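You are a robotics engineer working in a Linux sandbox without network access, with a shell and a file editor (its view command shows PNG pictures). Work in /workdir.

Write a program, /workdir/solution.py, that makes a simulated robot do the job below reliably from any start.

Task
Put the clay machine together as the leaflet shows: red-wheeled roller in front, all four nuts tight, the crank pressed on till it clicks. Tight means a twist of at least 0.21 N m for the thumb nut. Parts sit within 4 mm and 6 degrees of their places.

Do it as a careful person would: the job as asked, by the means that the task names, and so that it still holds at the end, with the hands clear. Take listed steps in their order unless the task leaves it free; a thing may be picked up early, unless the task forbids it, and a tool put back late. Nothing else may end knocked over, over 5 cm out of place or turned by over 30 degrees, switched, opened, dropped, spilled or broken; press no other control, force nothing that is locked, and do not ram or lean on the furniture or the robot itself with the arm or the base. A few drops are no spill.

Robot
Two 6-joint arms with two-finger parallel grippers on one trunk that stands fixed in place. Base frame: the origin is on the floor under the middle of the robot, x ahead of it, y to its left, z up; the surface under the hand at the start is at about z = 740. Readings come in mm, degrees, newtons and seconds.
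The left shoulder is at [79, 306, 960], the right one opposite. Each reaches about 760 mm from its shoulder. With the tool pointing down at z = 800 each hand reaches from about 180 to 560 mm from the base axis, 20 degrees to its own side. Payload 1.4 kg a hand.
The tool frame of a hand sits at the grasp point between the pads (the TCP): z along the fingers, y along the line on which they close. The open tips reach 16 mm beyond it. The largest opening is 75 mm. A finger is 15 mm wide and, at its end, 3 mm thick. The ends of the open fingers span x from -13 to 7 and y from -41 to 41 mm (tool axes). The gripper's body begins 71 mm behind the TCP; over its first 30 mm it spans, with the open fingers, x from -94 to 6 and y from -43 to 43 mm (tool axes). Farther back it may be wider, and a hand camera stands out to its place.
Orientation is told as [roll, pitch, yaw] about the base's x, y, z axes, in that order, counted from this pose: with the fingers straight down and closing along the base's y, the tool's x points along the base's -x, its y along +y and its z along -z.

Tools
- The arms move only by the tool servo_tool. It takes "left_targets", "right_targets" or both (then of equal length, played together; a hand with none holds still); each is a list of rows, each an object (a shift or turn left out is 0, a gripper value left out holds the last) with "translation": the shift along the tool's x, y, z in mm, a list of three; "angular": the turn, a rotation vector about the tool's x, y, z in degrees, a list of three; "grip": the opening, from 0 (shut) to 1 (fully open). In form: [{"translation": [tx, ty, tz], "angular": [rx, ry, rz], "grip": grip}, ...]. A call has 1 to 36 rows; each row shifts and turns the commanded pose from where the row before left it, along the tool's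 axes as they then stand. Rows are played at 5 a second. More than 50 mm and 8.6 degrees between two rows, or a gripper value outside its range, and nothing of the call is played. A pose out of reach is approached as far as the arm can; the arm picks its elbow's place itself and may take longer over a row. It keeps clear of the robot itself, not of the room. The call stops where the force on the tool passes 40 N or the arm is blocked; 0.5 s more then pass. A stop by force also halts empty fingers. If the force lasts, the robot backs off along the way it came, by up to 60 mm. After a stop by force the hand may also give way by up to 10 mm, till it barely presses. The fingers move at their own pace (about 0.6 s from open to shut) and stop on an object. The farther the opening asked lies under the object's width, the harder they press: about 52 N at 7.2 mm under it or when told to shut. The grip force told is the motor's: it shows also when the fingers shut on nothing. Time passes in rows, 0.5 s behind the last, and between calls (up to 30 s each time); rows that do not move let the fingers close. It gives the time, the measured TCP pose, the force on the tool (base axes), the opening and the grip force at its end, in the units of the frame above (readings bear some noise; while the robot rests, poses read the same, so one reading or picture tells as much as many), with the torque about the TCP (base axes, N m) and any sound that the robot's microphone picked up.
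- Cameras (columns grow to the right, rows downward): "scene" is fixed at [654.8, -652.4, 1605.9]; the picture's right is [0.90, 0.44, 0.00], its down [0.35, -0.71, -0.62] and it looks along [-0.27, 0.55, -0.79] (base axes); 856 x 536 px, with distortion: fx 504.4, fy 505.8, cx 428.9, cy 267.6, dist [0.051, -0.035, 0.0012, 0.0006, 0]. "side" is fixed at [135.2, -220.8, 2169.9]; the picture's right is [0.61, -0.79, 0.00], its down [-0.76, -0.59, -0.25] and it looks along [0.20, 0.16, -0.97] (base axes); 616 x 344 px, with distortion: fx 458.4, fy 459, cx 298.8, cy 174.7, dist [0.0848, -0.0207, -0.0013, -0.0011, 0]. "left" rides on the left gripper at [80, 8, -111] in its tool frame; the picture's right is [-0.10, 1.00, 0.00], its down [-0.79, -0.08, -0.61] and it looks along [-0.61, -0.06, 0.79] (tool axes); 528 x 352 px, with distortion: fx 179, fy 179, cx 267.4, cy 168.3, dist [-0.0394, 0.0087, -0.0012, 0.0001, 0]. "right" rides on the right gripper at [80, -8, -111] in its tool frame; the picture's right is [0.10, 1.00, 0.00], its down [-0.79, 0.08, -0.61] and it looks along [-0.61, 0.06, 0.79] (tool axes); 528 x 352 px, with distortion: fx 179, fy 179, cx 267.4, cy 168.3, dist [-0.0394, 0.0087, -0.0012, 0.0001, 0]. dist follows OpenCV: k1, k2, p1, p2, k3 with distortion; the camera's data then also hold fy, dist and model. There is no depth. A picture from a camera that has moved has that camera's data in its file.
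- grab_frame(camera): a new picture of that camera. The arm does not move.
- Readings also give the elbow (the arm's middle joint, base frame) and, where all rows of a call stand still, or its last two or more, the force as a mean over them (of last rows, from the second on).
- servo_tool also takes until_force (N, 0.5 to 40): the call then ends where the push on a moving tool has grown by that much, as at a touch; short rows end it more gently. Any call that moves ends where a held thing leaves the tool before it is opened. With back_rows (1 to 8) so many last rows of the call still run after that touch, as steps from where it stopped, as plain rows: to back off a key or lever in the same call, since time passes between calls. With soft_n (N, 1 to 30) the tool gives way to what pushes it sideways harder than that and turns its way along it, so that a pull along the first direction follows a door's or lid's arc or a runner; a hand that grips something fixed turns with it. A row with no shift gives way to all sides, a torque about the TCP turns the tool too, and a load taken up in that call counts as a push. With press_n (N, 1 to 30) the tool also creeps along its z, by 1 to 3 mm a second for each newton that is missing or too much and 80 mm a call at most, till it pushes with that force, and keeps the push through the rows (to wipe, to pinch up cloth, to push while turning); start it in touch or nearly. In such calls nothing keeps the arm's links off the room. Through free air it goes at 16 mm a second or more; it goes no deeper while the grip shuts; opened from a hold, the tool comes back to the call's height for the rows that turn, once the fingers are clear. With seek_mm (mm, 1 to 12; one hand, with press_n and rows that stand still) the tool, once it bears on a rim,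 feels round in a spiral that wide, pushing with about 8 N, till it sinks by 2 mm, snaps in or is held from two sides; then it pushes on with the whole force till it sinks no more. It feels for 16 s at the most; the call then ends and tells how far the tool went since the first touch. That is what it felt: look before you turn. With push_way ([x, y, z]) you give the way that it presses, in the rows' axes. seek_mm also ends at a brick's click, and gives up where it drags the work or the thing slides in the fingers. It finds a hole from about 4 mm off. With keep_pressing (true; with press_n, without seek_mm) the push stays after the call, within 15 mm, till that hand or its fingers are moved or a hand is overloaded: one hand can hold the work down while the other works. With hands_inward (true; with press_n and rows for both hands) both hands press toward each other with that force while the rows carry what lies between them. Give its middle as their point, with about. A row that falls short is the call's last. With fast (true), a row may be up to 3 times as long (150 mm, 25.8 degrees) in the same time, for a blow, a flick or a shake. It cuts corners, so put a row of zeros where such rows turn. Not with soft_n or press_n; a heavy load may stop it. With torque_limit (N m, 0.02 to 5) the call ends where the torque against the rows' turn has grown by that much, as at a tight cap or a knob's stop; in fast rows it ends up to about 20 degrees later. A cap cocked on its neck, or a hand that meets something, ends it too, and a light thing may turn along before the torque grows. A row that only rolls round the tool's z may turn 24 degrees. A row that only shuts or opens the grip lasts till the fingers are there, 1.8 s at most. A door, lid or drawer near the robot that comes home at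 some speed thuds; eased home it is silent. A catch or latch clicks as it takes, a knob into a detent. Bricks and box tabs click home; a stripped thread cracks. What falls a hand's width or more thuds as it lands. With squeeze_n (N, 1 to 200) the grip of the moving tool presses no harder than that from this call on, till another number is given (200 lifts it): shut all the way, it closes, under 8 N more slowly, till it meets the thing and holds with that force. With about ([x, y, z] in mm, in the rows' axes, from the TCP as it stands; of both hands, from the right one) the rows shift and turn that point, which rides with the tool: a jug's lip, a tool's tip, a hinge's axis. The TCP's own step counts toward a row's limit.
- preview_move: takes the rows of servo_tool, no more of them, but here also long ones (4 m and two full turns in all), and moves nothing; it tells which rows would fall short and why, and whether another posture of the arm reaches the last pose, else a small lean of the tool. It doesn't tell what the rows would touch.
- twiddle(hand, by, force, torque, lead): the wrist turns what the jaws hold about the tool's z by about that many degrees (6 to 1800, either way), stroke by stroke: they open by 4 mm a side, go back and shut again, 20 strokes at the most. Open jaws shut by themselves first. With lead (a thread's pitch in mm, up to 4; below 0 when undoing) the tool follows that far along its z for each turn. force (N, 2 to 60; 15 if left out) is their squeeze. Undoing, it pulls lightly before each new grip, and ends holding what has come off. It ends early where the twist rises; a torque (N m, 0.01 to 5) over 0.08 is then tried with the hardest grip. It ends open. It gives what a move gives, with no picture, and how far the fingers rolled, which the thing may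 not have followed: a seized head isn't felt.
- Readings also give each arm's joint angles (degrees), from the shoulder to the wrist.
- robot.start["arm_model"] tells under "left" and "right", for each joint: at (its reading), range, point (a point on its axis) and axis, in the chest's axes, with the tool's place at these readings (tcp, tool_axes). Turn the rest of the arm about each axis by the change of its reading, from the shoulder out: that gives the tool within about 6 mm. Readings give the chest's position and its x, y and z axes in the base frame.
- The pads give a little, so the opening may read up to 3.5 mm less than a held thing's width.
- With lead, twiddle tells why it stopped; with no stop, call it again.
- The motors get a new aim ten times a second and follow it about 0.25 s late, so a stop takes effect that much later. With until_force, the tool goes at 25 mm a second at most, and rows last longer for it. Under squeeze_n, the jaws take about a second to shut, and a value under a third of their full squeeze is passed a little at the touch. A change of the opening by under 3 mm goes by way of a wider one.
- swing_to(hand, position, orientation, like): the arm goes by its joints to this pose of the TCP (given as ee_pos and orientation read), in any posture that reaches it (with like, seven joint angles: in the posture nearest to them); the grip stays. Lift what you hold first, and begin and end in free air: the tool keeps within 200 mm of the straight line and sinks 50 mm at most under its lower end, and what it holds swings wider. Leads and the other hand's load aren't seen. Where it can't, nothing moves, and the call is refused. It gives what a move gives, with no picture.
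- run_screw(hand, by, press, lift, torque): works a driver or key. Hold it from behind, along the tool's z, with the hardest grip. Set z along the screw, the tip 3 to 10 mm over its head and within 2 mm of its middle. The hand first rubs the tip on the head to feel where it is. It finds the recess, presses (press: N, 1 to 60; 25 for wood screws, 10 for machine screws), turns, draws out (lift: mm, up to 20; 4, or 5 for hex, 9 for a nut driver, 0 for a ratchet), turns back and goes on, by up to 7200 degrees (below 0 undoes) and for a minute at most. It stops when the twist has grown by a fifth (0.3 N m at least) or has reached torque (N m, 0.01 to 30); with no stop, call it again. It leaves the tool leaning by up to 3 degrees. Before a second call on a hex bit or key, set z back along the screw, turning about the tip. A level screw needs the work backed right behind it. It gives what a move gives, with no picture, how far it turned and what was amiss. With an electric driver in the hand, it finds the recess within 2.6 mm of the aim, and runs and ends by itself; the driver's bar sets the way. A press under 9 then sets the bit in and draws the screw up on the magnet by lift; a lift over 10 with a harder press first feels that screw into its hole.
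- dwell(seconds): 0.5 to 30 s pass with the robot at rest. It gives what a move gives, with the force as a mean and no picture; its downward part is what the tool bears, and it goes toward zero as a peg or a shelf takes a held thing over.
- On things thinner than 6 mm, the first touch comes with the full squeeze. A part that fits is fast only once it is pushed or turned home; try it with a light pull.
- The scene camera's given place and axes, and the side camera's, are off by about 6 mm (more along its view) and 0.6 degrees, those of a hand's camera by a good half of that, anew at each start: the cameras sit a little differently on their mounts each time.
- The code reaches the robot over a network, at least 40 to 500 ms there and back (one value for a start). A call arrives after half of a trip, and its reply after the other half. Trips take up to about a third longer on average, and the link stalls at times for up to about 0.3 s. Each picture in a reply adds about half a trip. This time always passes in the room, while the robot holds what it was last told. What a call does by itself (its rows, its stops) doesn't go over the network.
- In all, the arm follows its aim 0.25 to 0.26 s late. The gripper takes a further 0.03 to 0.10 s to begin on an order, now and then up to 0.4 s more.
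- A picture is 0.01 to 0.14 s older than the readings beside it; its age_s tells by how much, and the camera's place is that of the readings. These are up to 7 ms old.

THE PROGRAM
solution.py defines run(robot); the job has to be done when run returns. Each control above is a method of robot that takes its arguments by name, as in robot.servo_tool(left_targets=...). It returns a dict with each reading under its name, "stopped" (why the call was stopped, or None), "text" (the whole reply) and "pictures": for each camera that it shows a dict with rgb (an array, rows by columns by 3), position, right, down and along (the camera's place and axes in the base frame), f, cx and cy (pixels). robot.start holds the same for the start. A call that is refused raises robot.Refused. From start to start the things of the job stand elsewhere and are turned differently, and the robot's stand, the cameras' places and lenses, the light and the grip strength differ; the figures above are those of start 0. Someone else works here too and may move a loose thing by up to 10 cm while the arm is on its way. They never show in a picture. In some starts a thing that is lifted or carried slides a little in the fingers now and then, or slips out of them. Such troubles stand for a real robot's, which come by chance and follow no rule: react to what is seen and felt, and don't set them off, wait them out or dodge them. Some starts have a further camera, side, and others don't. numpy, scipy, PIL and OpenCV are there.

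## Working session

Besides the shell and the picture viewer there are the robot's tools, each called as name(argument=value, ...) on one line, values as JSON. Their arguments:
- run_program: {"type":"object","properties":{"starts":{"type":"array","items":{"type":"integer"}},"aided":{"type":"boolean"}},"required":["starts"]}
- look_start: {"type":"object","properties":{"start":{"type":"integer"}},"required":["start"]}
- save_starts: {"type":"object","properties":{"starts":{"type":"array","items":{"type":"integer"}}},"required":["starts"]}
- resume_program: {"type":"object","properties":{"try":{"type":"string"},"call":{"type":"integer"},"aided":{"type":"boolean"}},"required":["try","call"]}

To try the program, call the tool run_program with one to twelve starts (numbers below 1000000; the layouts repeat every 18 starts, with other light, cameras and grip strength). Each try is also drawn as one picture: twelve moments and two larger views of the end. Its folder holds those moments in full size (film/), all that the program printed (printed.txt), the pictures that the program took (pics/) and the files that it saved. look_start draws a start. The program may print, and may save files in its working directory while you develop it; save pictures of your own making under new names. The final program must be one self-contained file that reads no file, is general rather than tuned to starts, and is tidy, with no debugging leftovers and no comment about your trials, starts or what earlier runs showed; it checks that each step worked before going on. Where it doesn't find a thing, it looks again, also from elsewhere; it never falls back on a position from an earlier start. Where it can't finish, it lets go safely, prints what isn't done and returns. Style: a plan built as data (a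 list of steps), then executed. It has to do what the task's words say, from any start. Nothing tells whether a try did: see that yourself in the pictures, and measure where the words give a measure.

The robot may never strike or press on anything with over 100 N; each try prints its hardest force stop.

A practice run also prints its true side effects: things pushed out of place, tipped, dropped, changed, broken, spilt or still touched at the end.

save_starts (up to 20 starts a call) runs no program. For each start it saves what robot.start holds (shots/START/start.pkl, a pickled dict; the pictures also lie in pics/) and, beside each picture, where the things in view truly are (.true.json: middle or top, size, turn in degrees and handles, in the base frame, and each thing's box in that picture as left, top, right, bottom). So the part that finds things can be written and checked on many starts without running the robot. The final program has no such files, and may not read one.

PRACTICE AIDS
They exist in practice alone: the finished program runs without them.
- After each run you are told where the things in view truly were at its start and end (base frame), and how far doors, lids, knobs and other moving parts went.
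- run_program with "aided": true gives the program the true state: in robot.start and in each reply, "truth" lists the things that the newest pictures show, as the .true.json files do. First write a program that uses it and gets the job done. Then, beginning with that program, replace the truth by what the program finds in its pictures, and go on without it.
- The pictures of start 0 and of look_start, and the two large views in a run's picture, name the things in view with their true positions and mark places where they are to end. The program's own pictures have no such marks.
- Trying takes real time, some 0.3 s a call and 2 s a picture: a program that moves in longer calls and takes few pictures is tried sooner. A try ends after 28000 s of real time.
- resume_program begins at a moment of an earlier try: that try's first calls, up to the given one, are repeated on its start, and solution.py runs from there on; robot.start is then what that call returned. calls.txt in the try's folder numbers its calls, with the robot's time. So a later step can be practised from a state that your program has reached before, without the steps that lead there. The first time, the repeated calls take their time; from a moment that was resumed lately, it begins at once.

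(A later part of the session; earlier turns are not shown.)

```bash
cd /workdir && cat src/00_head.py src/10_geometry.py src/20_linkage.py src/22_drive.py
```

```text
import cv2
import numpy as np
from scipy.spatial import ConvexHull
from scipy.spatial.transform import Rotation

# ---------------------------------------------------------------- geometry

EX, EY, EZ = np.eye(3)


def turn(axis, degrees):
    return cv2.Rodrigues(np.radians(degrees) * np.asarray(axis, float))[0]


def rotvec(rotation):
    return Rotation.from_matrix(rotation).as_rotvec()


def pose(position=(0, 0, 0), rotation=np.eye(3)):
    result = np.eye(4)
    result[:3, :3], result[:3, 3] = rotation, position
    return result


def flat_pose(x, y, z, yaw=0.0):
    return pose((x, y, z), turn(EZ, yaw))


def inverse(a):
    return pose(-a[:3, :3].T @ a[:3, 3], a[:3, :3].T)


def carry(a, points):
    return np.asarray(points, float) @ a[:3, :3].T + a[:3, 3]


def nudge(six):
    """The pose given by a shift (mm) and a rotation vector (radians)."""
    return pose(six[:3], cv2.Rodrigues(np.asarray(six[3:], float))[0])


def as_six(a):
    return np.concatenate([a[..., :3, 3], rotvec(a[..., :3, :3])], -1)


def yaw_of(a):
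    return np.degrees(np.arctan2(a[1, 0] - a[0, 1], a[0, 0] + a[1, 1]))


def tilt_of(a):
    return np.degrees(np.arccos(np.clip(a[2, 2], -1, 1)))


def wrap(degrees):
    return (degrees + 180) % 360 - 180


def unit(vectors):
    return vectors / (np.linalg.norm(vectors, axis=-1, keepdims=True) + 1e-12)


def spread(shift, angle):
    """Standard deviations of a pose, from millimetres and degrees."""
    return np.r_[np.broadcast_to(shift, 3), np.radians(np.broadcast_to(angle, 3))]


class Shape:
    """A union of convex solids, with points sampled along the edges that a picture can show."""

    SPACING = 2.5

    def __init__(self):
        self.solids, self.rods, self.samples = [], [], []

    def add_edge(self, a, b, first, second):
        count = max(1, int(np.linalg.norm(b - a) / self.SPACING + 0.37))
        for share in (np.arange(count) + 0.5) / count:
            self.samples.append((a + share * (b - a), unit(b - a), first, second))

    def prism(self, axis, low, high, outline, edges=True):
        """Extrudes a convex, counter-clockwise outline along a coordinate axis."""
        w, u, v = np.roll(np.eye(3), -axis, axis=0)
        corners = np.array([p * u + q * v for p, q in outline])
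        following = np.roll(corners, -1, axis=0)
        normals = unit(np.cross(following - corners, w))
        self.solids.append((np.vstack([normals, w, -w]), np.r_[(normals * corners).sum(1), high, -low]))
        for i in range(len(corners) if edges else 0):
            self.add_edge(corners[i] + low * w, following[i] + low * w, normals[i], -w)
            self.add_edge(corners[i] + high * w, following[i] + high * w, normals[i], w)
            if normals[i] @ normals[i - 1] < 0.9:
                self.add_edge(corners[i] + low * w, corners[i] + high * w, normals[i], normals[i - 1])
        return self

    def box(self, x, y, z):
        (x0, x1), (y0, y1) = sorted(x), sorted(y)
        return self.prism(2, z[0], z[1], [(x0, y0), (x1, y0), (x1, y1), (x0, y1)])

    def ring(self, axis, level, centre, radius, facing=0):
        """A circular edge: the rim of a rod's end (facing +1 or -1) or of a hole (0)."""
        w, u, v = np.roll(np.eye(3), -axis, axis=0)
        count = 16 if radius < 7.3 else 32
        for angle in np.arange(count) * 2 * np.pi / count:
            out = np.cos(angle) * u + np.sin(angle) * v
            point = level * w + centre[0] * u + centre[1] * v + radius * out
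            self.samples.append((point, np.cross(w, out), out * abs(facing), facing * w))
        return self

    def rod(self, axis, low, high, centre, radius):
        w, u, v = np.roll(np.eye(3), -axis, axis=0)
        angles = np.arange(12) * np.pi / 6
        self.prism(axis, low, high, np.c_[np.cos(angles), np.sin(angles)] * radius + centre, edges=False)
        middle = centre[0] * u + centre[1] * v
        self.rods.append((middle + low * w, middle + high * w, radius))
        return self.ring(axis, low, centre, radius, -1).ring(axis, high, centre, radius, 1)

    def hull(self, corners):
        planes = np.unique(ConvexHull(corners).equations.round(5), axis=0)
        self.solids.append((planes[:, :3], -planes[:, 3]))
        return self

    def line(self, corners):
        for a, b in zip(corners, corners[1:]):
            self.add_edge(a, b, np.zeros(3), np.zeros(3))
        return self

    def contains(self, points, margin=0.0):
        inside = np.zeros(len(points), bool)
        for normals, offsets in self.solids:
            inside |= (points @ normals.T <= offsets + margin).all(1)
        return inside

    def finish(self):
        """Drops the edges that lie buried or flat where two solids meet."""
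        points, tangents, first, second = map(np.array, zip(*self.samples))
        filled = sum(self.contains(points + 0.7 * (i * first + j * second)).astype(int)
                     for i in (-1, 1) for j in (-1, 1))
        self.kept = (filled % 2 == 1) | ~first.any(1)
        self.points, self.tangents = points[self.kept], tangents[self.kept]
        return self

    def hides(self, eye, points, margin=-0.25):
        """Tells for each point whether this shape lies between it and the eye."""
        hidden = np.zeros(len(points), bool)
        for normals, offsets in self.solids:
            gap = offsets + margin - normals @ eye
            rate = (points - eye) @ normals.T + 1e-9
            share = gap / rate
            enter = np.where(rate < 0, share, 0).max(1)
            leave = np.where(rate > 0, share, 1).min(1)
            hidden |= np.maximum(enter, 0) < np.minimum(leave, 1)
        return hidden

    def contours(self, eye):
        """All edge points and their directions, with the rods' outlines as the eye sees them."""
        points, tangents = [self.points], [self.tangents]
        for a, b, radius in self.rods:
            along = unit(b - a)
            toward = eye - a - along * ((eye - a) @ along)
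            lean = min(radius / (np.linalg.norm(toward) + 1e-9), 1)
            count = max(1, int(np.linalg.norm(b - a) / self.SPACING + 0.37))
            line = a + np.outer((np.arange(count) + 0.5) / count, b - a)
            for side in (-1, 1):
                out = lean * unit(toward) + side * np.sqrt(1 - lean ** 2) * np.cross(along, unit(toward))
                points.append(line + radius * out)
                tangents.append(np.tile(along, (count, 1)))
        return np.vstack(points), np.vstack(tangents)
# ---------------------------------------------------------------- arm kinematics

JOINTS = [0, 1, 3, 4, 5, 6]


def angle_about(axis, a, b):
    """The turn about an axis, in degrees, that brings direction a to direction b."""
    return np.degrees(np.arctan2(np.cross(a, b) @ axis, (a * b).sum(-1) - (a @ axis) * (b @ axis)))


def moved(motions, vector, weight=1):
    """A point (weight 1) or a direction (weight 0) after each of the motions."""
    return motions[..., :3, :3] @ vector + weight * motions[..., :3, 3]


class Linkage:
    """The nominal geometry of one arm; angles and poses may come in stacks."""

    def __init__(self, start, side):
        model = start["arm_model"][side]
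        chest = pose(start["chest position"], Rotation.from_matrix(np.transpose(start["chest axes"])).as_matrix())
        self.zero = np.array(model["at"])[JOINTS]
        self.limits = np.array(model["range"])[JOINTS]
        self.points = carry(chest, np.array(model["point"])[JOINTS])
        self.axes = unit(np.array(model["axis"])[JOINTS] @ chest[:3, :3].T)
        self.home = chest @ pose(model["tcp"], Rotation.from_matrix(np.transpose(model["tool_axes"])).as_matrix())
        self.twists = np.zeros((6, 4, 4))
        for twist, axis, point in zip(self.twists, self.axes, self.points):
            twist[:3, :3], twist[:3, 3] = np.cross(np.eye(3), axis), np.cross(point, axis)

    def spin(self, joint, degrees):
        angle, twist = np.radians(degrees)[..., None, None], self.twists[joint]
        return np.eye(4) + np.sin(angle) * twist + (1 - np.cos(angle)) * (twist @ twist)

    def links(self, angles):
        """How each link has moved from where the model shows it."""
        motions = [self.spin(0, angles[..., 0] - self.zero[0])]
        for joint in range(1, 6):
            motions.append(motions[-1] @ self.spin(joint, angles[..., joint] - self.zero[joint]))
        return motions

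    def forward(self, angles):
        return self.links(angles)[-1] @ self.home

    def jacobian(self, angles):
        """Shift (mm) and turn (radians) of the tool for one radian of each joint, in the base's axes."""
        motions = self.links(angles)
        tool = (motions[-1] @ self.home)[:3, 3]
        axes = np.array([moved(motion, axis, 0) for motion, axis in zip(motions, self.axes)])
        points = np.array([moved(motion, point) for motion, point in zip(motions, self.points)])
        return np.c_[np.cross(axes, tool - points), axes].T

    def solve(self, tool):
        """Joint angles for tool poses. Beyond its reach the arm comes out stretched straight."""
        points, axes, normal = self.points, self.axes, self.axes[1]
        wrist = points[4] + axes[4] * ((points[5] - points[4]) @ axes[4])
        motion = tool @ inverse(self.home)
        base = angle_about(axes[0], wrist - points[0], moved(motion, wrist) - points[0])
        motion = self.spin(0, -base) @ motion
        last = moved(motion, axes[5], 0)
        lean = np.degrees(np.arcsin(np.clip(last @ normal, -1, 1)) - np.arcsin(axes[5] @ normal))
        lean = lean * np.sign(np.cross(axes[4], axes[5]) @ normal)
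        pitch = angle_about(normal, moved(self.spin(4, lean), axes[5], 0), last)
        rest = self.spin(4, -lean) @ self.spin(3, -pitch) @ motion
        roll = angle_about(axes[5], axes[4], moved(rest, axes[4], 0))
        upper, fore = points[2] - points[1], points[3] - points[2]
        span = moved(motion, wrist) + moved(self.spin(3, pitch), points[3] - wrist, 0) - points[1]
        bend = ((span ** 2).sum(-1) - upper @ upper - fore @ fore) / (2 * np.sqrt((upper @ upper) * (fore @ fore)))
        elbow = np.degrees(np.arccos(np.clip(bend, -1, 1))) - angle_about(normal, upper, fore)
        shoulder = angle_about(normal, upper + moved(self.spin(2, elbow), fore, 0), span)
        return wrap(self.zero + np.stack([base, shoulder, elbow, pitch - shoulder - elbow, lean, roll], -1))
# ---------------------------------------------------------------- moving the joints

STIFFNESS = np.array([80, 80, 80, 12, 10, 10]) * 1000.0


def read_pose(reply, side):
    rotation = Rotation.from_euler("xyz", reply[side + "_orientation"], degrees=True).as_matrix()
    return pose(reply[side + "_ee_pos"], rotation * [-1, 1, -1])


def eased(count):
    share = np.linspace(0, 1, count + 1)[1:]
    return share * share * (3 - 2 * share)


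class Drive:
    """Moves one arm through joint angles, leading each joint by the lag that friction and load cause."""

    def __init__(self, robot, side):
        self.robot, self.side = robot, side
        self.linkage = Linkage(robot.start, side)
        self.lag = np.array([0.4, 1.55, 0.85, 0.85, 0.9, 0.95])
        self.sag = np.zeros(6)
        self.weight = 0.0
        self.slack = np.zeros(6)
        self.aim = self.angles = self.linkage.solve(read_pose(robot.start, side))
        self.read(robot.start)

    def read(self, reply):
        before, self.reply = self.angles, reply
        self.angles = self.linkage.solve(read_pose(reply, self.side))
        self.slack = np.clip(self.slack + (self.angles - before) / 0.2, -1, 1)
        self.width = reply[self.side + "_width"]
        self.force = np.array(reply[self.side + "_contact_force"])
        self.torque = np.array(reply[self.side + "_ft_torque"])
        if "commanded pose is now the measured" in reply["text"]:
            self.aim = self.angles

    def rows_to(self, aim):
        """The rows that lead from the present aim to the next."""
        count = 1
        while True:
            poses = self.linkage.forward(np.linspace(self.aim, aim, count + 1))
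            steps = as_six(np.linalg.inv(poses[:-1]) @ poses[1:])
            shifts, turns = steps[:, :3], np.degrees(steps[:, 3:])
            if np.linalg.norm(shifts, axis=1).max() < 49 and np.linalg.norm(turns, axis=1).max() < 8.5:
                self.aim = aim
                return [{"translation": s.tolist(), "angular": t.tolist()} for s, t in zip(shifts, turns)]
            count += 1

    def send(self, aims, grips=None, **options):
        """Plays the aims, with the openings (mm) that grips gives by index; tells whether all were played."""
        waiting = list(enumerate(aims))
        while waiting:
            rows = []
            while waiting and len(rows) < 33:
                index, aim = waiting.pop(0)
                rows += self.rows_to(aim)
                if grips and index in grips:
                    rows[-1]["grip"] = float(np.clip(grips[index] / 75, 0, 1))
            self.read(self.robot.servo_tool(**{self.side + "_targets": rows}, **options))
            if self.reply["stopped"]:
                return False
        return True

    def yielding(self, angles, force):
        """How far, in degrees, the aims must lead the joints for the tool to push with a force."""
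        return np.degrees(np.asarray(force) @ self.linkage.jacobian(angles)[:3] / STIFFNESS)

    def resting(self, angles):
        return angles + self.sag + self.yielding(angles, self.weight * EZ)

    def leading(self, path, start):
        """Aims for a path of joint angles, and the way in which each joint moves last."""
        aims, ways, turned = [], np.zeros(6), start
        for angles in path:
            moves = abs(angles - turned) > 0.12 * (ways * (angles - turned) <= 0)
            ways = np.where(moves, np.sign(angles - turned), ways)
            turned = np.where(moves, angles, turned)
            aims.append(self.resting(angles) + ways * self.lag)
        return aims, ways

    def follow(self, path, grip=None, free=True):
        """Takes the joints along a path. In free air, what they miss by corrects the next lead."""
        before = self.angles
        aims, ways = self.leading(path, before)
        done = self.send([*aims, aims[-1], self.resting(path[-1])], None if grip is None else {0: grip})
        if done and free:
            miss = np.clip(path[-1] - self.angles, -0.8, 0.8) * abs(ways)
            self.sag = np.clip(self.sag + 0.25 * miss, -3, 3)
            self.lag = np.clip(self.lag + 0.1 * miss * ways, 0.1, 2.5)
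        return done
```

```bash
cd /workdir && cat src/25_shapes.py src/30_view.py src/32_calibration.py
```

```text
# ---------------------------------------------------------------- the gripper and the machine's parts
# Machine axes: x away from the robot, y to its left, z up, from the table midway between the studs.

TABLE = 740.0
STUD_X, STUD_Y, STUD_TOP, WALL_TOP, PLATE_TOP = 37.0, 75.0, 125.0, 58.0, 7.0

# Cross-sections of a finger in tool axes: z, far x, near x, thickness.
FINGER = np.array([(16, 4.5, 5.4, 1.4), (13.5, -5.4, 6.5, 2.4), (10, -9.1, 6.5, 3.2), (6, -12.7, 6.5, 3.9),
                   (-1, -18.5, 6.5, 5.1), (-9.5, -23.6, 6.5, 6.6), (-14, -26.4, 6.5, 7.8), (-22, -31.5, 6.5, 11.2),
                   (-31, -38, 6.5, 15), (-42, -45, 6.5, 19.6), (-52, -50, 6.5, 23.6), (-70, -60, 6.5, 26)])


def finger_outline(width):
    """The edges of both fingers that the hand's camera sees against the background."""
    z, far, near, thickness = FINGER.T
    shape = Shape()
    for side in (-1, 1):
        shape.line(np.c_[near, side * (width / 2 + thickness), z][:11])
        shape.line(np.c_[far, np.full(len(z), side * width / 2), z][:8])
    return shape.finish()


def finger_sections(width, side):
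    return np.array([[(far, side * width / 2, z), (near, side * width / 2, z),
                      (near, side * (width / 2 + thickness), z), (far, side * (width / 2 + thickness), z)]
                     for z, far, near, thickness in FINGER])


def frame_shape():
    shape = Shape().box((-54.8, 54.8), (-88.8, 126.8), (0, PLATE_TOP))
    for side in (-1, 1):
        shape.box((-47.3, 47.3), (side * STUD_Y - 8.5, side * STUD_Y + 8.5), (PLATE_TOP, WALL_TOP))
        shape.box((side * 27.9, side * 31.2), (8.5 - STUD_Y, STUD_Y - 8.5), (PLATE_TOP, 9))
        shape.box((side * 33.4, side * 36.9), (STUD_Y + 8.5, 123.9), (PLATE_TOP, 8.5))
        for row in (-1, 1):
            shape.rod(2, WALL_TOP, STUD_TOP, (row * STUD_X, side * STUD_Y), 3.85)
    return shape.box((-33.4, 33.4), (120.4, 123.9), (PLATE_TOP, 8.5)).finish()


def block_shape():
    shape = Shape().box((-47, 47), (-9, 9), (0, 7))
    shape.prism(1, -9, 9, [(7, -8.8), (21.8, -8.8), (28, -6.1), (28, 6.1), (21.8, 8.8), (7, 8.8)])
    for side in (-1, 1):
        outline = [(7, 18.2), (21.8, 18.2), (28, 20.9), (28, 47), (7, 47)]
        shape.prism(1, -9, 9, [(z, side * x) for z, x in outline[::side]]).ring(2, 28, (side * STUD_X, 0), 4.55)
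    return shape.finish()


def keeper_shape():
    shape = Shape().box((-47, 47), (-9, 9), (0, 11))
    for side in (-1, 1):
        shape.box((side * 10.5, side * 16.5), (-7.5, 7.5), (-12, 0)).ring(2, 11, (side * STUD_X, 0), 4.55)
    return shape.finish()


def bar_shape():
    return Shape().box((-9, 9), (-86, 86), (0, 12)).ring(2, 12, (0, -STUD_Y), 4.7).ring(2, 12, (0, STUD_Y), 4.7).finish()


def nut_shape():
    return Shape().rod(2, 0, 16, (0, 0), 13.8).ring(2, 16, (0, 0), 4.1).finish()


def roller_shape(driven):
    shape = Shape().rod(1, -65, 65, (0, 0), 13).rod(1, 65, 90, (0, 0), 4).rod(1, 90, 103, (0, 0), 13)
    if driven:
        shape.rod(1, -94, -89.5, (0, 0), 6.5)
    return shape.rod(1, -109.5 if driven else -88, -65, (0, 0), 4).finish()


def pan_shape():
    shape = Shape().box((-26.3, 26.3), (-61.3, 61.3), (0, 1.2))
    for side in (-1, 1):
        shape.box((side * 26.3, side * 27.5), (-58, 58), (0, 20)).box((-23, 23), (side * 61.3, side * 62.5), (0, 20))
    shape.finish()
    level = abs(shape.tangents[:, 2]) < 0.5
    shape.points, shape.tangents = shape.points[level], shape.tangents[level]
    return shape


def cover_shape():
    shape = Shape().box((-33, 33), (-16.5, 16.5), (82, 85)).box((-33, 33), (13.5, 16.5), (0, 82))
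    for side in (-1, 1):
        shape.box((side * 30, side * 33), (-16.5, 13.5), (0, 82))
    return shape.box((-5.4, 5.4), (-8.7, 12.7), (85, 103)).finish()


def crank_shape():
    shape = Shape().rod(1, -28, 0, (0, 0), 10.2).rod(1, -58, -28, (0, 49.5), 9.3).rod(1, -28, -22.4, (0, 49.5), 9.3)
    return shape.box((0, 49.5), (-28, -22.4), (-9.3, 9.3)).ring(1, 0, (0, 0), 4.3).finish()
# ---------------------------------------------------------------- pictures and edge fitting

class View:
    """One picture with its lens, prepared for measuring edges."""

    def __init__(self, picture):
        self.rgb = picture["rgb"]
        self.size = np.array(self.rgb.shape[1::-1])
        self.focal = np.array([picture["f"], picture.get("fy", picture["f"])])
        self.centre = np.array([picture["cx"], picture["cy"]])
        self.lens = np.array(picture.get("dist", np.zeros(5)), float)
        axes = np.array([picture["right"], picture["down"], picture["along"]], float).T
        self.camera = pose(picture["position"], Rotation.from_matrix(axes).as_matrix())
        smooth = cv2.GaussianBlur(self.rgb.astype(np.float32), (0, 0), 0.6)
        mixing = np.array([[0.33, 0.34, 0.33], [0.7, -0.7, 0], [0.35, 0.35, -0.7]], np.float32)
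        self.channels = smooth @ mixing.T
        self.brightness = cv2.GaussianBlur(self.channels[..., 0], (0, 0), 3)
        self.free = np.ones(self.rgb.shape[:2], np.uint8)
        self.maps = {}

    def project(self, points):
        """Pixels of points that are given in the camera's axes."""
        x, y = np.moveaxis(np.clip(points[..., :2] / np.maximum(points[..., 2:], 1), -2.2, 2.2), -1, 0)
        k1, k2, p1, p2 = self.lens[:4]
        r2 = x * x + y * y
        near = np.minimum(r2, 4.0 if self.focal[0] < 250 else 1.3)
        radial = 1 + k1 * near + k2 * near * near
        bent = np.stack([x * radial + 2 * p1 * x * y + p2 * (r2 + 2 * x * x),
                         y * radial + p1 * (r2 + 2 * y * y) + 2 * p2 * x * y], -1)
        return bent * self.focal + self.centre

    def rays(self, pixels):
        """Directions, in the camera's axes, of the given pixels."""
        matrix = np.array([[self.focal[0], 0, self.centre[0]], [0, self.focal[1], self.centre[1]], [0, 0, 1]])
        flat = cv2.undistortPoints(np.array(pixels, float).reshape(-1, 1, 2), matrix, self.lens).reshape(-1, 2)
        return np.c_[flat, np.ones(len(flat))]

    def sample(self, image, pixels, how=cv2.INTER_LINEAR):
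        grid = np.asarray(pixels, np.float32).reshape(len(pixels), -1, 2)
        values = cv2.remap(image, grid[..., 0], grid[..., 1], how, borderMode=cv2.BORDER_REPLICATE)
        return values.reshape(np.shape(pixels)[:-1] + image.shape[2:])

    def mask_gripper(self, tool, width):
        """Leaves out what the gripper covers; tool is its pose in the camera's axes."""
        covered = np.zeros_like(self.free)
        body = [(6, y, z) for y in (-width / 2 - 27, width / 2 + 27) for z in (-65, -120)]
        pieces = [np.vstack(pair) for side in (-1, 1) for sections in [finger_sections(width, side)]
                  for pair in zip(sections, sections[1:])]
        for corners in [*pieces, body, [(6, y, z) for y in (-46, 46) for z in (-69, -190)]]:
            pixels = self.project(carry(tool, corners)).astype(np.float32)
            cv2.fillConvexPoly(covered, np.rint(cv2.convexHull(pixels)).astype(int), 1)
        self.free = 1 - cv2.dilate(covered, cv2.getStructuringElement(cv2.MORPH_ELLIPSE, (5, 5)))
        self.maps = {}

    def shows(self, points):
        pixels = self.project(points)
        inside = (points[:, 2] > 15) & (pixels > 2).all(1) & (pixels < self.size - 3).all(1)
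        return inside & (self.sample(self.free, pixels, cv2.INTER_NEAREST) > 0)

    def visible_edges(self, shape, place, others=()):
        """Edge points and directions of a shape at a place (camera axes) that nothing covers."""
        eye = inverse(place)[:3, 3]
        points, tangents = shape.contours(eye)
        seen = carry(place, points)
        keep = self.shows(seen) & ~shape.hides(eye, points)
        for other, other_place in others:
            back = inverse(other_place)
            keep[keep] = ~other.hides(back[:3, 3], carry(back, seen[keep]), 0.3)
        return points[keep], tangents[keep]

    def normals(self, seen, directions):
        along = unit(self.project(seen + 0.2 * directions) - self.project(seen))
        return np.c_[-along[:, 1], along[:, 0]]

    def edge_peaks(self, pixels, normals, reach):
        """Offsets and strengths of the edges met along each normal, up to reach pixels away."""
        steps = np.arange(-reach - 1, reach + 1.01, 0.5)
        line = pixels[:, None] + steps[None, :, None] * normals[:, None]
        along = (normals[:, ::-1] * [1, -1])[:, None]
        profile = sum(self.sample(self.channels, line + k * along, cv2.INTER_CUBIC) for k in (-1.2, 0, 1.2)) / 3
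        slope = np.linalg.norm(profile[:, 2:] - profile[:, :-2], axis=2)
        before, here, after = slope[:, :-2], slope[:, 1:-1], slope[:, 2:]
        offsets = steps[2:-2] + 0.25 * (after - before) / np.maximum(2 * here - before - after, 1e-6)
        contrast = here / (self.sample(self.brightness, line[:, 2:-2]) + 25)
        peak = (here > before) & (here >= after) & (contrast > 0.014)
        peak &= self.sample(self.free, line[:, 2:-2], cv2.INTER_NEAREST) > 0
        return np.where(peak, offsets, 0), np.where(peak, contrast / (contrast + 0.04), 0)

    def edge_maps(self, blur):
        """For eight directions, how near each pixel lies to an edge that runs that way."""
        if blur not in self.maps:
            gx, gy = (cv2.Sobel(self.channels, cv2.CV_32F, *order, scale=0.125) for order in ((1, 0), (0, 1)))
            xx, xy, yy = (gx * gx).sum(2), (gx * gy).sum(2), (gy * gy).sum(2)
            angle, slope = 0.5 * np.arctan2(2 * xy, xx - yy), np.sqrt(xx + yy)
            rows, columns = np.indices(slope.shape, np.float32)
            ahead, behind = (cv2.remap(slope, columns + k * np.cos(angle), rows + k * np.sin(angle), cv2.INTER_LINEAR)
                             for k in (1, -1))
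            contrast = np.maximum(slope / (self.brightness + 25) - 0.012, 0)
            strength = contrast / (contrast + 0.03) * (slope >= np.maximum(ahead, behind))
            layers = [cv2.GaussianBlur(strength * np.cos(angle - k * np.pi / 8) ** 16, (0, 0), blur) for k in range(8)]
            layers = np.minimum(np.array(layers) * 2.5 * blur, 1)
            self.maps[blur] = (layers - 0.6 * layers.mean(0)) * self.free
        return self.maps[blur]

    def edge_score(self, pixels, normals, blur):
        """The mean support that sets of edge pixels (last but one axis) find in the picture."""
        ways = np.rint(np.arctan2(normals[..., 1], normals[..., 0]) * 8 / np.pi).astype(int) % 8
        spots = np.rint(pixels).astype(int)
        inside = ((spots >= 0) & (spots < self.size)).all(-1)
        spots = np.clip(spots, 0, self.size - 1)
        return (self.edge_maps(blur)[ways, spots[..., 1], spots[..., 0]] * inside).mean(-1)


class Fit:
    """A shape's place in the camera's axes, with its covariance and how well the edges agree."""

    def __init__(self, place, covariance=np.eye(6) * 1e6, score=0.0, count=0):
        self.place, self.covariance, self.score, self.count = place, covariance, score, count


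def match_edges(view, points, tangents, place, reach):
    """Measures the picture's edges near the given ones, and how these move with the pose."""
    seen = carry(place, points)
    pixels = view.project(seen)
    normals = view.normals(seen, tangents @ place[:3, :3].T)
    slope = np.stack([((view.project(seen + 0.1 * axis) - pixels) * normals).sum(1) for axis in place[:3, :3].T], 1)
    jacobian = 10 * np.c_[slope, np.cross(points, slope)]
    return (jacobian, *view.edge_peaks(pixels, normals, reach))


def best_peaks(offsets, strengths, predicted, width):
    misses = offsets - predicted[:, None]
    weights = strengths / (1 + (misses / width) ** 2) ** 2
    rows, pick = np.arange(len(offsets)), weights.argmax(1)
    return offsets[rows, pick], weights[rows, pick]


def fit_shape(view, shape, guess, sigma, others=(), start=None, widths=(3.0, 1.8, 1.0, 0.7)):
    """Moves a shape from its guessed place until its edges lie on the picture's.

    sigma is how far the guess may be off: six deviations in the shape's axes, or a covariance.
    """
    prior = np.linalg.inv(np.diag(sigma ** 2) if np.ndim(sigma) == 1 else sigma)
    place = guess if start is None else start
    for width in widths:
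        points, tangents = view.visible_edges(shape, place, others)
        if len(points) < 12:
            return Fit(guess)
        jacobian, offsets, strengths = match_edges(view, points, tangents, place, np.ceil(2 * width + 1))
        drift, step = as_six(inverse(guess) @ place), np.zeros(6)
        trust = 1 / (0.6 + 0.5 * width) ** 2
        for _ in range(6):
            found, weights = best_peaks(offsets, strengths, jacobian @ step, width)
            information = trust * (jacobian.T * weights) @ jacobian + prior
            step = np.linalg.solve(information, trust * jacobian.T @ (weights * found) - prior @ drift)
        place = place @ nudge(step)
    score = best_peaks(offsets, strengths, jacobian @ step, 1.2)[1].mean()
    return Fit(place, np.linalg.inv(information), score, len(points))


def thin_out(count, most):
    return np.linspace(0, count - 1, min(count, most)).astype(int)


def sweep(view, shape, guess, reach, roll, others=(), keep=4):
    """The most promising places that turning the camera by up to reach and roll degrees gives a shape."""
    points, tangents = view.visible_edges(shape, guess, others)
    if len(points) < 12:
        return []
    some = thin_out(len(points), 90)
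    seen, directions = carry(guess, points[some]), tangents[some] @ guess[:3, :3].T
    sight = unit(seen.mean(0))
    across = unit(np.cross(sight, EY))
    pitch = np.degrees(2.2 / view.focal[0])
    pans = np.arange(-np.ceil(reach / pitch), np.ceil(reach / pitch) + 1) * pitch
    rolls = np.arange(-np.ceil(roll / 3), np.ceil(roll / 3) + 1) * 3
    grid = np.stack(np.meshgrid(pans, pans, rolls), -1).reshape(-1, 3)
    turns = Rotation.from_rotvec(grid @ [across, np.cross(sight, across), sight], degrees=True).as_matrix()
    scores = view.edge_score(view.project(seen @ turns.transpose(0, 2, 1)), view.normals(seen, directions), 2.0)
    places = []
    while len(places) < keep and scores.max() > 0:
        best = scores.argmax()
        places.append(pose(rotation=turns[best]) @ guess)
        scores[np.linalg.norm((grid - grid[best]) / [pitch, pitch, 4], axis=1) < 2.1] = 0
    return places
# ---------------------------------------------------------------- where the hand truly is

class Calibration:
    """Learns, from sightings of the machine's frame, how one arm differs from its readings.

    The unknowns are the place of the arm's base, each joint's offset, scale and play, and the tool's seat.
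    """

    BASE, OFFSET, SCALE, PLAY, SEAT = (slice(6 * i, 6 * i + 6) for i in range(5))
    USUAL = np.r_[np.zeros(12), [0.008, 0.01, 0.005, 0, 0, 0], [-0.18, -0.08, 0, 0, -0.08, -0.12], np.zeros(6)]
    SPREAD = np.r_[spread([11, 11, 7], [0.3, 0.3, 0.8]), [1.2, 1.2, 1.2, 4, 4, 4], [0.008] * 6,
                   [0.1, 0.06, 0.03, 0.05, 0.1, 0.1], spread(0.8, 0.3)]

    def __init__(self, linkage, pivot):
        self.linkage, self.pivot = linkage, pivot
        self.levers = np.radians(linkage.jacobian(linkage.zero)[:3])
        self.values = self.USUAL.copy()
        self.covariance = np.diag(self.SPREAD ** 2)
        self.sightings = []

    def ends(self, values):
        """The base's and the seat's corrections; the base takes back most of what the offsets shift the tool by."""
        base = self.pivot @ nudge(values[self.BASE]) @ inverse(self.pivot)
        return pose(-self.levers @ values[self.OFFSET]) @ base, nudge(values[self.SEAT])

    def true_angles(self, angles, slack, values):
        return (angles + values[self.OFFSET] + values[self.SCALE] * (angles - self.linkage.zero)
                + values[self.PLAY] * slack)

    def tool(self, angles, slack=0, values=None):
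        """The tool's true pose for read joint angles; slack tells on which side each joint's play lies."""
        values = self.values if values is None else values
        base, seat = self.ends(values)
        return base @ self.linkage.forward(self.true_angles(angles, slack, values)) @ seat

    def angles(self, tool, slack=0):
        """The joint readings at which the tool truly has the given pose."""
        values, zero = self.values, self.linkage.zero
        base, seat = self.ends(values)
        true = self.linkage.solve(inverse(base) @ tool @ inverse(seat))
        return zero + (true - zero - values[self.OFFSET] - values[self.PLAY] * slack) / (1 + values[self.SCALE])

    def slopes(self, angles, slack, held):
        """Where things at the poses held (tool axes) lie, and how that changes with each unknown."""
        places = self.tool(angles, slack) @ held
        backs = np.linalg.inv(places)
        changes = [as_six(backs @ self.tool(angles, slack, self.values + step) @ held) / step.sum()
                   for step in np.diag(self.SPREAD * 1e-3)]
        return places, np.stack(changes, -1)

    def doubt(self, angles, slack, held):
        """The covariance, in its own axes, of the place of a thing that is seen from the tool."""
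        slope = self.slopes(angles, slack, held)[1]
        return slope @ self.covariance @ slope.T + self.jitter(slope)

    def jitter(self, slopes):
        loose = 0.07 * slopes[..., self.OFFSET]
        return loose @ np.swapaxes(loose, -1, -2) + np.diag(spread(0.3, 0.06) ** 2)

    def learn(self, angles, slack, held, covariance, place):
        """Takes in that a thing at a known place was seen at the pose held, in the tool's axes."""
        self.sightings.append((angles, slack, held, 3 * covariance, inverse(place)))
        angles, slack, held, covariances, backs = map(np.array, zip(*self.sightings))
        trust = np.ones(len(angles))
        for round_ in range(5):
            places, slopes = self.slopes(angles, slack, held)
            misses = as_six(backs @ places)
            weights = np.linalg.inv(covariances + self.jitter(slopes))
            if round_ > 1:
                trust = 1 / (1 + np.einsum("ni,nij,nj->n", misses, weights, misses) / 15)
            weighted = trust[:, None, None] * np.swapaxes(slopes, 1, 2) @ weights
            self.covariance = np.linalg.inv((weighted @ slopes).sum(0) + np.diag(self.SPREAD ** -2))
            pull = np.einsum("nij,nj->i", weighted, misses) + (self.values - self.USUAL) / self.SPREAD ** 2
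            self.values = self.values - self.covariance @ pull
```

```bash
cd /workdir && cat dev/mk.sh dev/harness.py dev/env.py dev/g1.py dev/g2.py dev/f7.py dev/e7.py dev/e8.py; cat dev/frames.json; cat shots/16/pics/000_scene.true.json | head -c 3000
```

```text
#!/bin/bash
# mk.sh [extra files]: dev build
cd /workdir; (for f in src/*.py; do cat $f; echo; echo; done; cat "$@" dev/harness.py) > solution.py; python -c "import ast;ast.parse(open('solution.py').read())"

# ---- dev harness
import pickle, time, traceback
class Recorder:
    def __init__(s, robot):
        s.robot, s.start, s.Refused, s.log, s.tag = robot, robot.start, robot.Refused, [], ''
    def __getattr__(s, name):
        def call(**kw):
            rep = getattr(s.robot, name)(**kw)
            s.log.append(dict(rep, call=name, args=kw, tag=s.tag))
            return rep
        return call
    def note(s, **kw): s.log[-1].update(kw)
    def save(s): pickle.dump((s.start, s.log), open('log.pkl', 'wb'))
np.set_printoptions(precision=2, suppress=True, linewidth=200)
_run = run
def run(robot):
    rec = Recorder(robot)
    try: _run(rec)
    finally: rec.save()
import sys,glob,pickle,json,os,time
sys.path.insert(0,'/workdir/dev')
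for _f in sorted(glob.glob('/workdir/src/*.py')): exec(compile(open(_f).read(),_f,'exec'))
from show import pics,sheet
from zoom import zoom
np.set_printoptions(precision=2,suppress=True,linewidth=200)
def overlay(v,items,box=None,k=3,gain=1.2,size=None):
    pts=[];cols=[(255,0,255),(255,255,0),(0,255,0),(0,255,255),(255,80,0)]
    for i,(s,T) in enumerate(items):
        P,_=v.visible_edges(s,T,[o for j,o in enumerate(items) if j!=i]); 
        if len(P): pts.append((v.project(carry(T,P)),cols[i%5]))
    if box is None:
        A=np.vstack([p for p,_ in pts]) if pts else np.array([[264,100.]]); c=(A.min(0)+A.max(0))/2; w,h=size or (np.ptp(A,axis=0)+30).astype(int)
        x0=int(np.clip(c[0]-w/2,0,v.size[0]-w));y0=int(np.clip(c[1]-h/2,0,v.size[1]-h)); box=(x0,y0,x0+w,y0+h)
    return zoom(v.rgb,box,k,pts,grid=False,gain=gain)
def bundle(build,p,free,views,places,sig,widths=(2,1.5,1,1,.7,.7),verbose=True):
    p=dict(p); places=list(places); n=len(free); G=list(places)
    for w in widths:
        s=build(p); alt=[]
        for k in free:
            a=build({**p,k:p[k]+1e-6}); a.points=np.array([x[0] for x in a.samples])[s.kept]; a.tangents=s.tangents; alt.append(a)
        data=[]
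        for v,T in zip(views,places):
            eye=inverse(T)[:3,3]; P,D=s.contours(eye); keep=v.shows(carry(T,P))&~s.hides(eye,P)
            J,o,st=match_edges(v,P[keep],D[keep],T,np.ceil(2*w+1))
            Js=np.stack([((a.contours(eye)[0]-P)[keep]*J[:,:3]).sum(1)*1e6 for a in alt],1); data.append((Js,J,o,st))
        x=np.zeros(n+6*len(views))
        for it in range(6):
            H=np.diag(np.r_[np.ones(n)*.05,np.tile(1/sig**2,len(views))]); b=-H@np.r_[np.zeros(n),np.concatenate([as_six(inverse(g)@T) for g,T in zip(G,places)])]; sc=[]
            for i,(Js,J,o,st) in enumerate(data):
                ix=np.r_[np.arange(n),n+6*i+np.arange(6)]; A=np.c_[Js,J]; f,wt=best_peaks(o,st,A@x[ix],w)
                H[np.ix_(ix,ix)]+=(A.T*wt)@A; b[ix]+=A.T@(wt*f); sc.append(wt.mean())
            x=np.linalg.solve(H,b)
        for k,d in zip(free,x): p[k]+=d
        places=[T@nudge(x[n+6*i:n+6*i+6]) for i,T in enumerate(places)]
    if verbose: print({k:(round(float(p[k]),2),round(float(e),2)) for k,e in zip(free,np.sqrt(np.diag(np.linalg.inv(H))))},np.array(sc))
    return p,places
exec(open('/workdir/dev/env.py').read())
ZS=[16,13.5,10,6,-1,-9.5,-14,-22,-31,-42,-52,-60]
p={}
for z,xf,t in zip(ZS,[3,-4,-8,-12,-19,-25,-27.5,-33,-38,-45,-50,-55],[1.5,1.7,2,2.3,3.5,4.9,5.5,9.8,12.8,17,20.5,24.5]): p['f%g'%z]=xf;p['t%g'%z]=t
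p['near']=8;p['tipx']=6
def fingers(p,w):
    s=Shape()
    for j in(-1,1):
        xn=lambda z:p['tipx'] if z==16 else p['near']
        s.line(np.array([(xn(z),j*(w/2+p['t%g'%z]),z) for z in ZS],float))
        s.line(np.array([(p['f%g'%z],j*w/2,z) for z in ZS[:8]],float))
    return s.finish()
Shape.SPACING=1.3
M={'right':pose((80.35,-7.7,-111),Rotation.from_matrix(np.array([[0.0965,0.9953,0.001],[-0.7866,0.077,-0.6127],[-0.610,0.0585,0.790]]).T).as_matrix()),'left':pose((81,7,-110.65),Rotation.from_matrix(np.array([[-0.0987,0.9951,0],[-0.787,-0.078,-0.612],[-0.609,-0.061,0.791]]).T).as_matrix())}
G=[]
for run in('runs/007_start16','runs/007_start34'):
    L=pickle.load(open(run+'/log.pkl','rb'))
    for h in('right','left'):
        G.append([[(View(r['pictures'][h]),L[i-1][h+'_width']) for i,r in enumerate(L) if r['tag']=='finger' and h in r['pictures'] and L[i-1][h+'_width']>10],h,inverse(M[h])])
free=[k for k in p if not(k[0]=='f' and k[1:] not in['%g'%z for z in ZS[:8]])]; n=len(free); p0=dict(p)
for g in G:
    v,w=g[0][0]; S=fingers(p,w); g[2]=max((fit_shape(v,S,g[2],spread(3,.5),start=s) for s in sweep(v,S,g[2],3,0)),key=lambda f:f.score).place
for wd in(2,1.5,1,1,.7,.7):
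    N=n+6*len(G); H=np.diag(np.r_[np.ones(n)*.3,np.tile(1/spread(2.5,.4)**2,len(G))]); b=-H@np.r_[[p[k]-p0[k] for k in free],np.concatenate([as_six(M[g[1]]@g[2]) for g in G])]; sc=[]
    for i,(vs,h,T) in enumerate(G):
        for v,w in vs:
            S=fingers(p,w); J,o,st=match_edges(v,S.points,S.tangents,T,np.ceil(2*wd+1)); f,wt=best_peaks(o,st,np.zeros(len(o)),wd)
            A=np.c_[np.stack([((fingers({**p,k:p[k]+1e-7},w).points-S.points)*J[:,:3]).sum(1)*1e7 for k in free],1),J]; ix=np.r_[np.arange(n),n+6*i+np.arange(6)]
            H[np.ix_(ix,ix)]+=(A.T*wt)@A; b[ix]+=A.T@(wt*f); sc.append(wt.mean())
    x=np.linalg.solve(H,b)
    for k,d in zip(free,x): p[k]+=d
    for i,g in enumerate(G): g[2]=g[2]@nudge(x[n+6*i:n+6*i+6])
print({k:round(float(v),1) for k,v in p.items()},np.array(sc))
for vs,h,T in G:
    print(h,as_six(M[h]@T)*[1,1,1,57,57,57])
    for v,w in vs: f=fit_shape(v,fingers(p,w),inverse(M[h]),spread(2.5,.4),start=T); print('    ',w,as_six(M[h]@f.place)*[1,1,1,57,57,57],round(f.score,2),np.sqrt(np.diag(f.covariance))*[1,1,1,57,57,57])
sheet([overlay(v,[(fingers(p,w),g[2])],box=(140,130,400,245),gain=1.8) for g in G[1:3] for v,w in g[0][::2]],2,'v/a.png')
exec(open('/workdir/dev/env.py').read())
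st=pickle.load(open('shots/16/start.pkl','rb')); S=frame_shape(); F=flat_pose(511,-16,740); OUT={}
def track(L,h):
    sl=np.zeros(6); prev=None
    for r in L:
        if h+'_ee_pos' in r:
            q=np.array(r[h+'_joint angles'])[JOINTS]; w=r[h+'_width']; R=r
            if prev is not None: sl=np.clip(sl+(q-prev)/.2,-1,1)
            prev=q
        elif h in r['pictures']: yield r,R,sl.copy(),w
if __name__=='__main__':
 for run in('007_start16','007_start34'):
  L=pickle.load(open(f'runs/{run}/log.pkl','rb'))
  for h in('right','left'):
    A=Linkage(st,h); C=Calibration(A,F); K=None; rows=[]; obs=list(track(L,h)); cal=[o for o in obs if o[0]['tag']=='cal']; rng=np.random.default_rng(0)
    for r,R,sl,w in obs[:1]+[cal[i] for i in rng.permutation(len(cal))]:
        v=View(r['pictures'][h]); q=A.solve(read_pose(R,h))
        if K is None:
            g=inverse(v.camera)@read_pose(R,h); O=finger_outline(w); K=max((fit_shape(v,O,g,spread(3,.4),start=s) for s in sweep(v,O,g,3.5,0)),key=lambda f:f.score).place; continue
        v.mask_gripper(K,w); t=time.time(); held=inverse(C.tool(q,sl))@F; D=C.doubt(q,sl,held); g=K@held; ang=np.degrees(np.sqrt(np.diag(D)[:3].max())/np.linalg.norm(g[:3,3]))
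        starts=sweep(v,S,g,min(3*ang,12),min(3*ang,9)) if ang>.6 else [g]
        f=max((fit_shape(v,S,g,4*D+np.diag(spread(2,.5)**2),start=s) for s in starts),key=lambda f:f.score); t1=time.time()-t
        e=as_six(inverse(g)@f.place); rows.append(np.r_[ang,f.score,f.count,e*[1,1,1,57,57,57],np.sqrt(e@np.linalg.solve(D+3*f.covariance,e)),t1,0])
        if f.score>.45: t=time.time(); C.learn(q,sl,inverse(K)@f.place,f.covariance,F); rows[-1][-1]=time.time()-t
    rows=np.array(rows); print(run,h); print(rows[:7]); print('rest',np.sqrt((rows[7:]**2).mean(0)),abs(rows[7:,3:9]).max(0),rows[:,1].min()); print(C.values.reshape(5,6)); OUT[run,h]=(C.values,K)
 pickle.dump(OUT,open('dev/cal.pkl','wb')); cv2.imwrite('v/a.png',(v.rgb*(.5+.5*v.free[...,None])+60*(1-v.free[...,None])).astype(np.uint8)[...,::-1])
exec(open('/workdir/dev/env.py').read()); exec(open('dev/shapes0.py').read())
FP.update(pr=91,pt=8,wt=8.7,ww=48.5,wh=60,st=129,rx=28.5,rw=4,rh=11,cx=34.5,cy=122,ch=12)
S=frame_shape(FP)
def table_search(v,shape,c,reach,yaws,keep=3):
    back=inverse(v.camera); step=2.2*carry(back,[c])[0,2]/v.focal[0]
    a=np.arange(-np.ceil(reach/step),np.ceil(reach/step)+1)*step; grid=np.stack(np.meshgrid(a,a,[0]),-1).reshape(-1,3); out=[]
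    for yaw in yaws:
        T=back@flat_pose(*c,yaw); P,D=v.visible_edges(shape,T)
        if len(P)<12: continue
        k=thin_out(len(P),120); seen=carry(T,P[k])
        sc=v.edge_score(v.project(seen+(grid@back[:3,:3].T)[:,None]),v.normals(seen,D[k]@T[:3,:3].T),2.0)
        out.append((sc.max(),flat_pose(*(c+grid[sc.argmax()]),yaw)))
    return [t for s,t in sorted(out,key=lambda a:-a[0])[:keep]]
R={}
for s in range(18):
    st=pickle.load(open(f'shots/{s}/start.pkl','rb')); row=[]
    for cam in('scene','side'):
        v=View(st['pictures'][cam]); c=v.rgb.astype(float); m=((c[...,1]-c[...,0])>0.22*c[...,1]+3)&(c[...,2]>.7*c[...,1])&(c[...,2]<1.25*c[...,1])
        n,lab,stt,cen=cv2.connectedComponentsWithStats(cv2.morphologyEx(m.astype(np.uint8),cv2.MORPH_CLOSE,np.ones((3,3)))); best=None
        for k in 1+np.argsort(-stt[1:,4])[:2]:
            d=v.rays(cen[k])[0]@v.camera[:3,:3].T; p=v.camera[:3,3]+d*(765-v.camera[2,3])/d[2]; p[2]=740
            if np.hypot(*p[:2])>800: continue
            for g in table_search(v,S,p,45,np.arange(-25,70,5),2):
                f=fit_shape(v,S,inverse(v.camera)@g,spread([20,20,1],[.3,.3,10]))
                if best is None or f.score>best.score: best=f
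        if best: W=v.camera@best.place; row.append((round(best.score,2),W[0,3].round(),W[1,3].round(),round(yaw_of(W),1)))
    print(s,np.array(row).tolist()); R[s]=[float(x) for x in max(row)[1:]]
json.dump(R,open('dev/frames.json','w'))
def tool_pose(p,yaw=0,pitch=0,roll=0): return pose(p,turn(EZ,yaw)@turn(EY,-pitch)@turn(EX,roll)*[-1,1,-1])
def ease(q0,q1,speed=5):
    n=int(np.ceil(np.abs(q1-q0).max()/speed*1.5))+2; s=np.linspace(0,1,n+1)[1:,None]; return q0+(q1-q0)*(s*s*(3-2*s))
def run(robot):
    side='right'; d=Drive(robot,side); A=d.linkage; q=A.solve(tool_pose((470,-60,930),0,20)); d.follow(ease(d.angles,q))
    def snd(aims,tag):
        robot.tag=tag; d.send(aims); robot.note(aim=d.aim-q,angles=d.angles-q)
    u=np.array([.5,1,1,1,1,1])
    for s in np.r_[np.arange(0,3,.15),np.arange(3,-3,-.15),np.arange(-3,3,.15)]: snd([q+s*u],'ramp')
    for j in(1,2,3):
      e=np.eye(6)[j]; snd([q],'zero')
      for n in(1,4):
        for s in(2,0,-2,0,2.5,0,-2.5,0): snd([*np.linspace(d.aim,q+s*e,n+1)[1:]],'j%d n%d'%(j,n)); snd([d.aim]*3,'wait')
def tool_pose(p,yaw=0,pitch=0,roll=0): return pose(p,turn(EZ,yaw)@turn(EY,-pitch)@turn(EX,roll)*[-1,1,-1])
def ease(q0,q1,speed=5):
    n=int(np.ceil(np.abs(q1-q0).max()/speed*1.5))+2; s=np.linspace(0,1,n+1)[1:,None]; return q0+(q1-q0)*(s*s*(3-2*s))
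def run(robot):
  for side,q1,q6 in(('right',36,60),('left',36,40)):
    d=Drive(robot,side); A=d.linkage; q0=d.angles
    for j3 in(70,55,45,38,32,27,23,20,30,45,70):
        q=np.array([q1,62-j3*.42,j3,0,90,q6]); q[3]=158-q[1]-q[2]
        while A.forward(q)[2,3]<960: q[1]-=.5; q[3]+=.5
        q[3]=min(q[3],80)
        robot.tag='go'; d.follow(ease(d.angles,q)); robot.note(aim=d.aim); robot.tag='cal'; robot.grab_frame(camera=side)
        if j3 in(27,20,30): d.read(robot.dwell(seconds=5)); robot.note(aim=d.aim); robot.grab_frame(camera=side)
    d.follow(ease(d.angles,q0))
{"0": [554.0, -117.0, 0.4], "1": [570.0, -118.0, 0.6], "2": [510.0, -11.0, -0.0], "3": [399.0, 455.0, 44.8], "4": [512.0, 54.0, 0.1], "5": [579.0, -2.0, -0.7], "6": [503.0, -112.0, -0.1], "7": [507.0, 0.0, 0.2], "8": [565.0, -108.0, 0.1], "9": [567.0, -144.0, -0.4], "10": [512.0, 37.0, -0.1], "11": [514.0, 137.0, 0.5], "12": [552.0, 6.0, -0.2], "13": [501.0, -62.0, 0.0], "14": [493.0, -79.0, 0.3], "15": [497.0, 33.0, 0.0], "16": [517.0, -16.0, 0.5], "17": [561.0, -53.0, 0.1]}{"time_s": 0.0, "things": [{"name": "crumb pan", "centre": [295.0, -232.0, 750.0], "size": [125.0, 55.0, 20.0], "yaw": -85.0, "tilt": 0, "foot_top_z": [740.0, 760.0], "box": [322, 365, 364, 439]}, {"name": "bearing block", "centre": [508.0, 368.0, 754.0], "size": [18.0, 94.0, 28.0], "yaw": 144.0, "tilt": 0, "foot_top_z": [740.0, 768.0], "box": [456, 188, 484, 215]}, {"name": "roller keeper", "centre": [622.0, 191.0, 752.0], "size": [18.0, 94.0, 23.0], "yaw": -20.0, "tilt": 0, "foot_top_z": [740.0, 763.0], "box": [514, 229, 534, 259]}, {"name": "tie bar", "centre": [412.0, -242.0, 746.0], "size": [172.0, 18.0, 12.0], "yaw": 106.0, "tilt": 0, "foot_top_z": [740.0, 752.0], "box": [400, 365, 437, 462]}, {"name": "bearing block", "centre":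 [421.0, 257.0, 754.0], "size": [18.0, 94.0, 28.0], "yaw": -111.0, "tilt": 0, "foot_top_z": [740.0, 768.0], "box": [413, 214, 454, 237]}, {"name": "roller keeper", "centre": [688.0, 333.0, 752.0], "size": [18.0, 94.0, 23.0], "yaw": -1.0, "tilt": 0, "foot_top_z": [740.0, 763.0], "box": [539, 197, 552, 222]}, {"name": "tie bar", "centre": [500.0, -272.0, 746.0], "size": [172.0, 18.0, 12.0], "yaw": 81.0, "tilt": 0, "foot_top_z": [740.0, 752.0], "box": [460, 380, 487, 484]}, {"name": "drive roller", "centre": [296.0, -41.0, 760.0], "size": [26.0, 26.0, 212.0], "yaw": -13.0, "tilt": 90, "foot_top_z": [746.0, 774.0], "box": [337, 272, 386, 354]}, {"name": "idle roller", "centre": [357.0, -44.0, 760.0], "size": [26.0, 26.0, 191.0], "yaw": -13.0, "tilt": 90, "foot_top_z": [746.0, 774.0], "box": [374, 277, 415, 353]}, {"name": "drive cover", "centre": [393.0, 382.0, 791.0], "size": [33.0, 66.0, 103.0], "yaw": 53.0, "tilt": 0, "foot_top_z": [740.0, 843.0], "box": [409, 163, 438, 209]}, {"name": "crank", "centre": [578.0, -194.0, 750.0], "size": [70.0, 21.0, 58.0], "yaw": -8.0, "tilt": 90, "foot_top_z": [739.0, 761.0], "box": [500, 366, 544, 407]}, {"name": "thumb nut", "centre": [387.0, 187.0, 748.0], "size": [28.0, 28.0, 16.0], "yaw": -62.0, "tilt": 0, "foot_top_z": [740.0, 756.0], "box": [411, 239, 423, 251]}, {"name": "thumb nut", "centre": [357.0, 115.0, 748.0], "size": [28.0, 28.0, 16.0], "yaw": 4.0, "tilt": 0, "foot_top_z": [740.0, 756.0], "box": [394, 259, 408, 271]}, {"name": "thumb nut", "centre": [504.0, 228.0, 748.0], "size": [28.0, 28.0, 16.0], "yaw": 23.0, "tilt": 0, "foot_top_z": [740.0, 756.0], "box": [463, 229, 476, 241]}, {"name": "thumb nut", "centre": [559.0, 152.0, 748.0], "size": [28.0, 28.0, 16.0], "yaw": -59.0, "tilt": 0, "foot_top_z": [740.0, 756.0], "box":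 [489, 250, 503, 261]}, {"name": "roller rest", "centre": [327.0, -44.0, 747.0], "size": [110.0, 110.0, 14.0], "yaw": -103.0, "tilt": 0, "foot_top_z": [740.0, 754.0], "box": [340, 295, 415, 348]}]}
```

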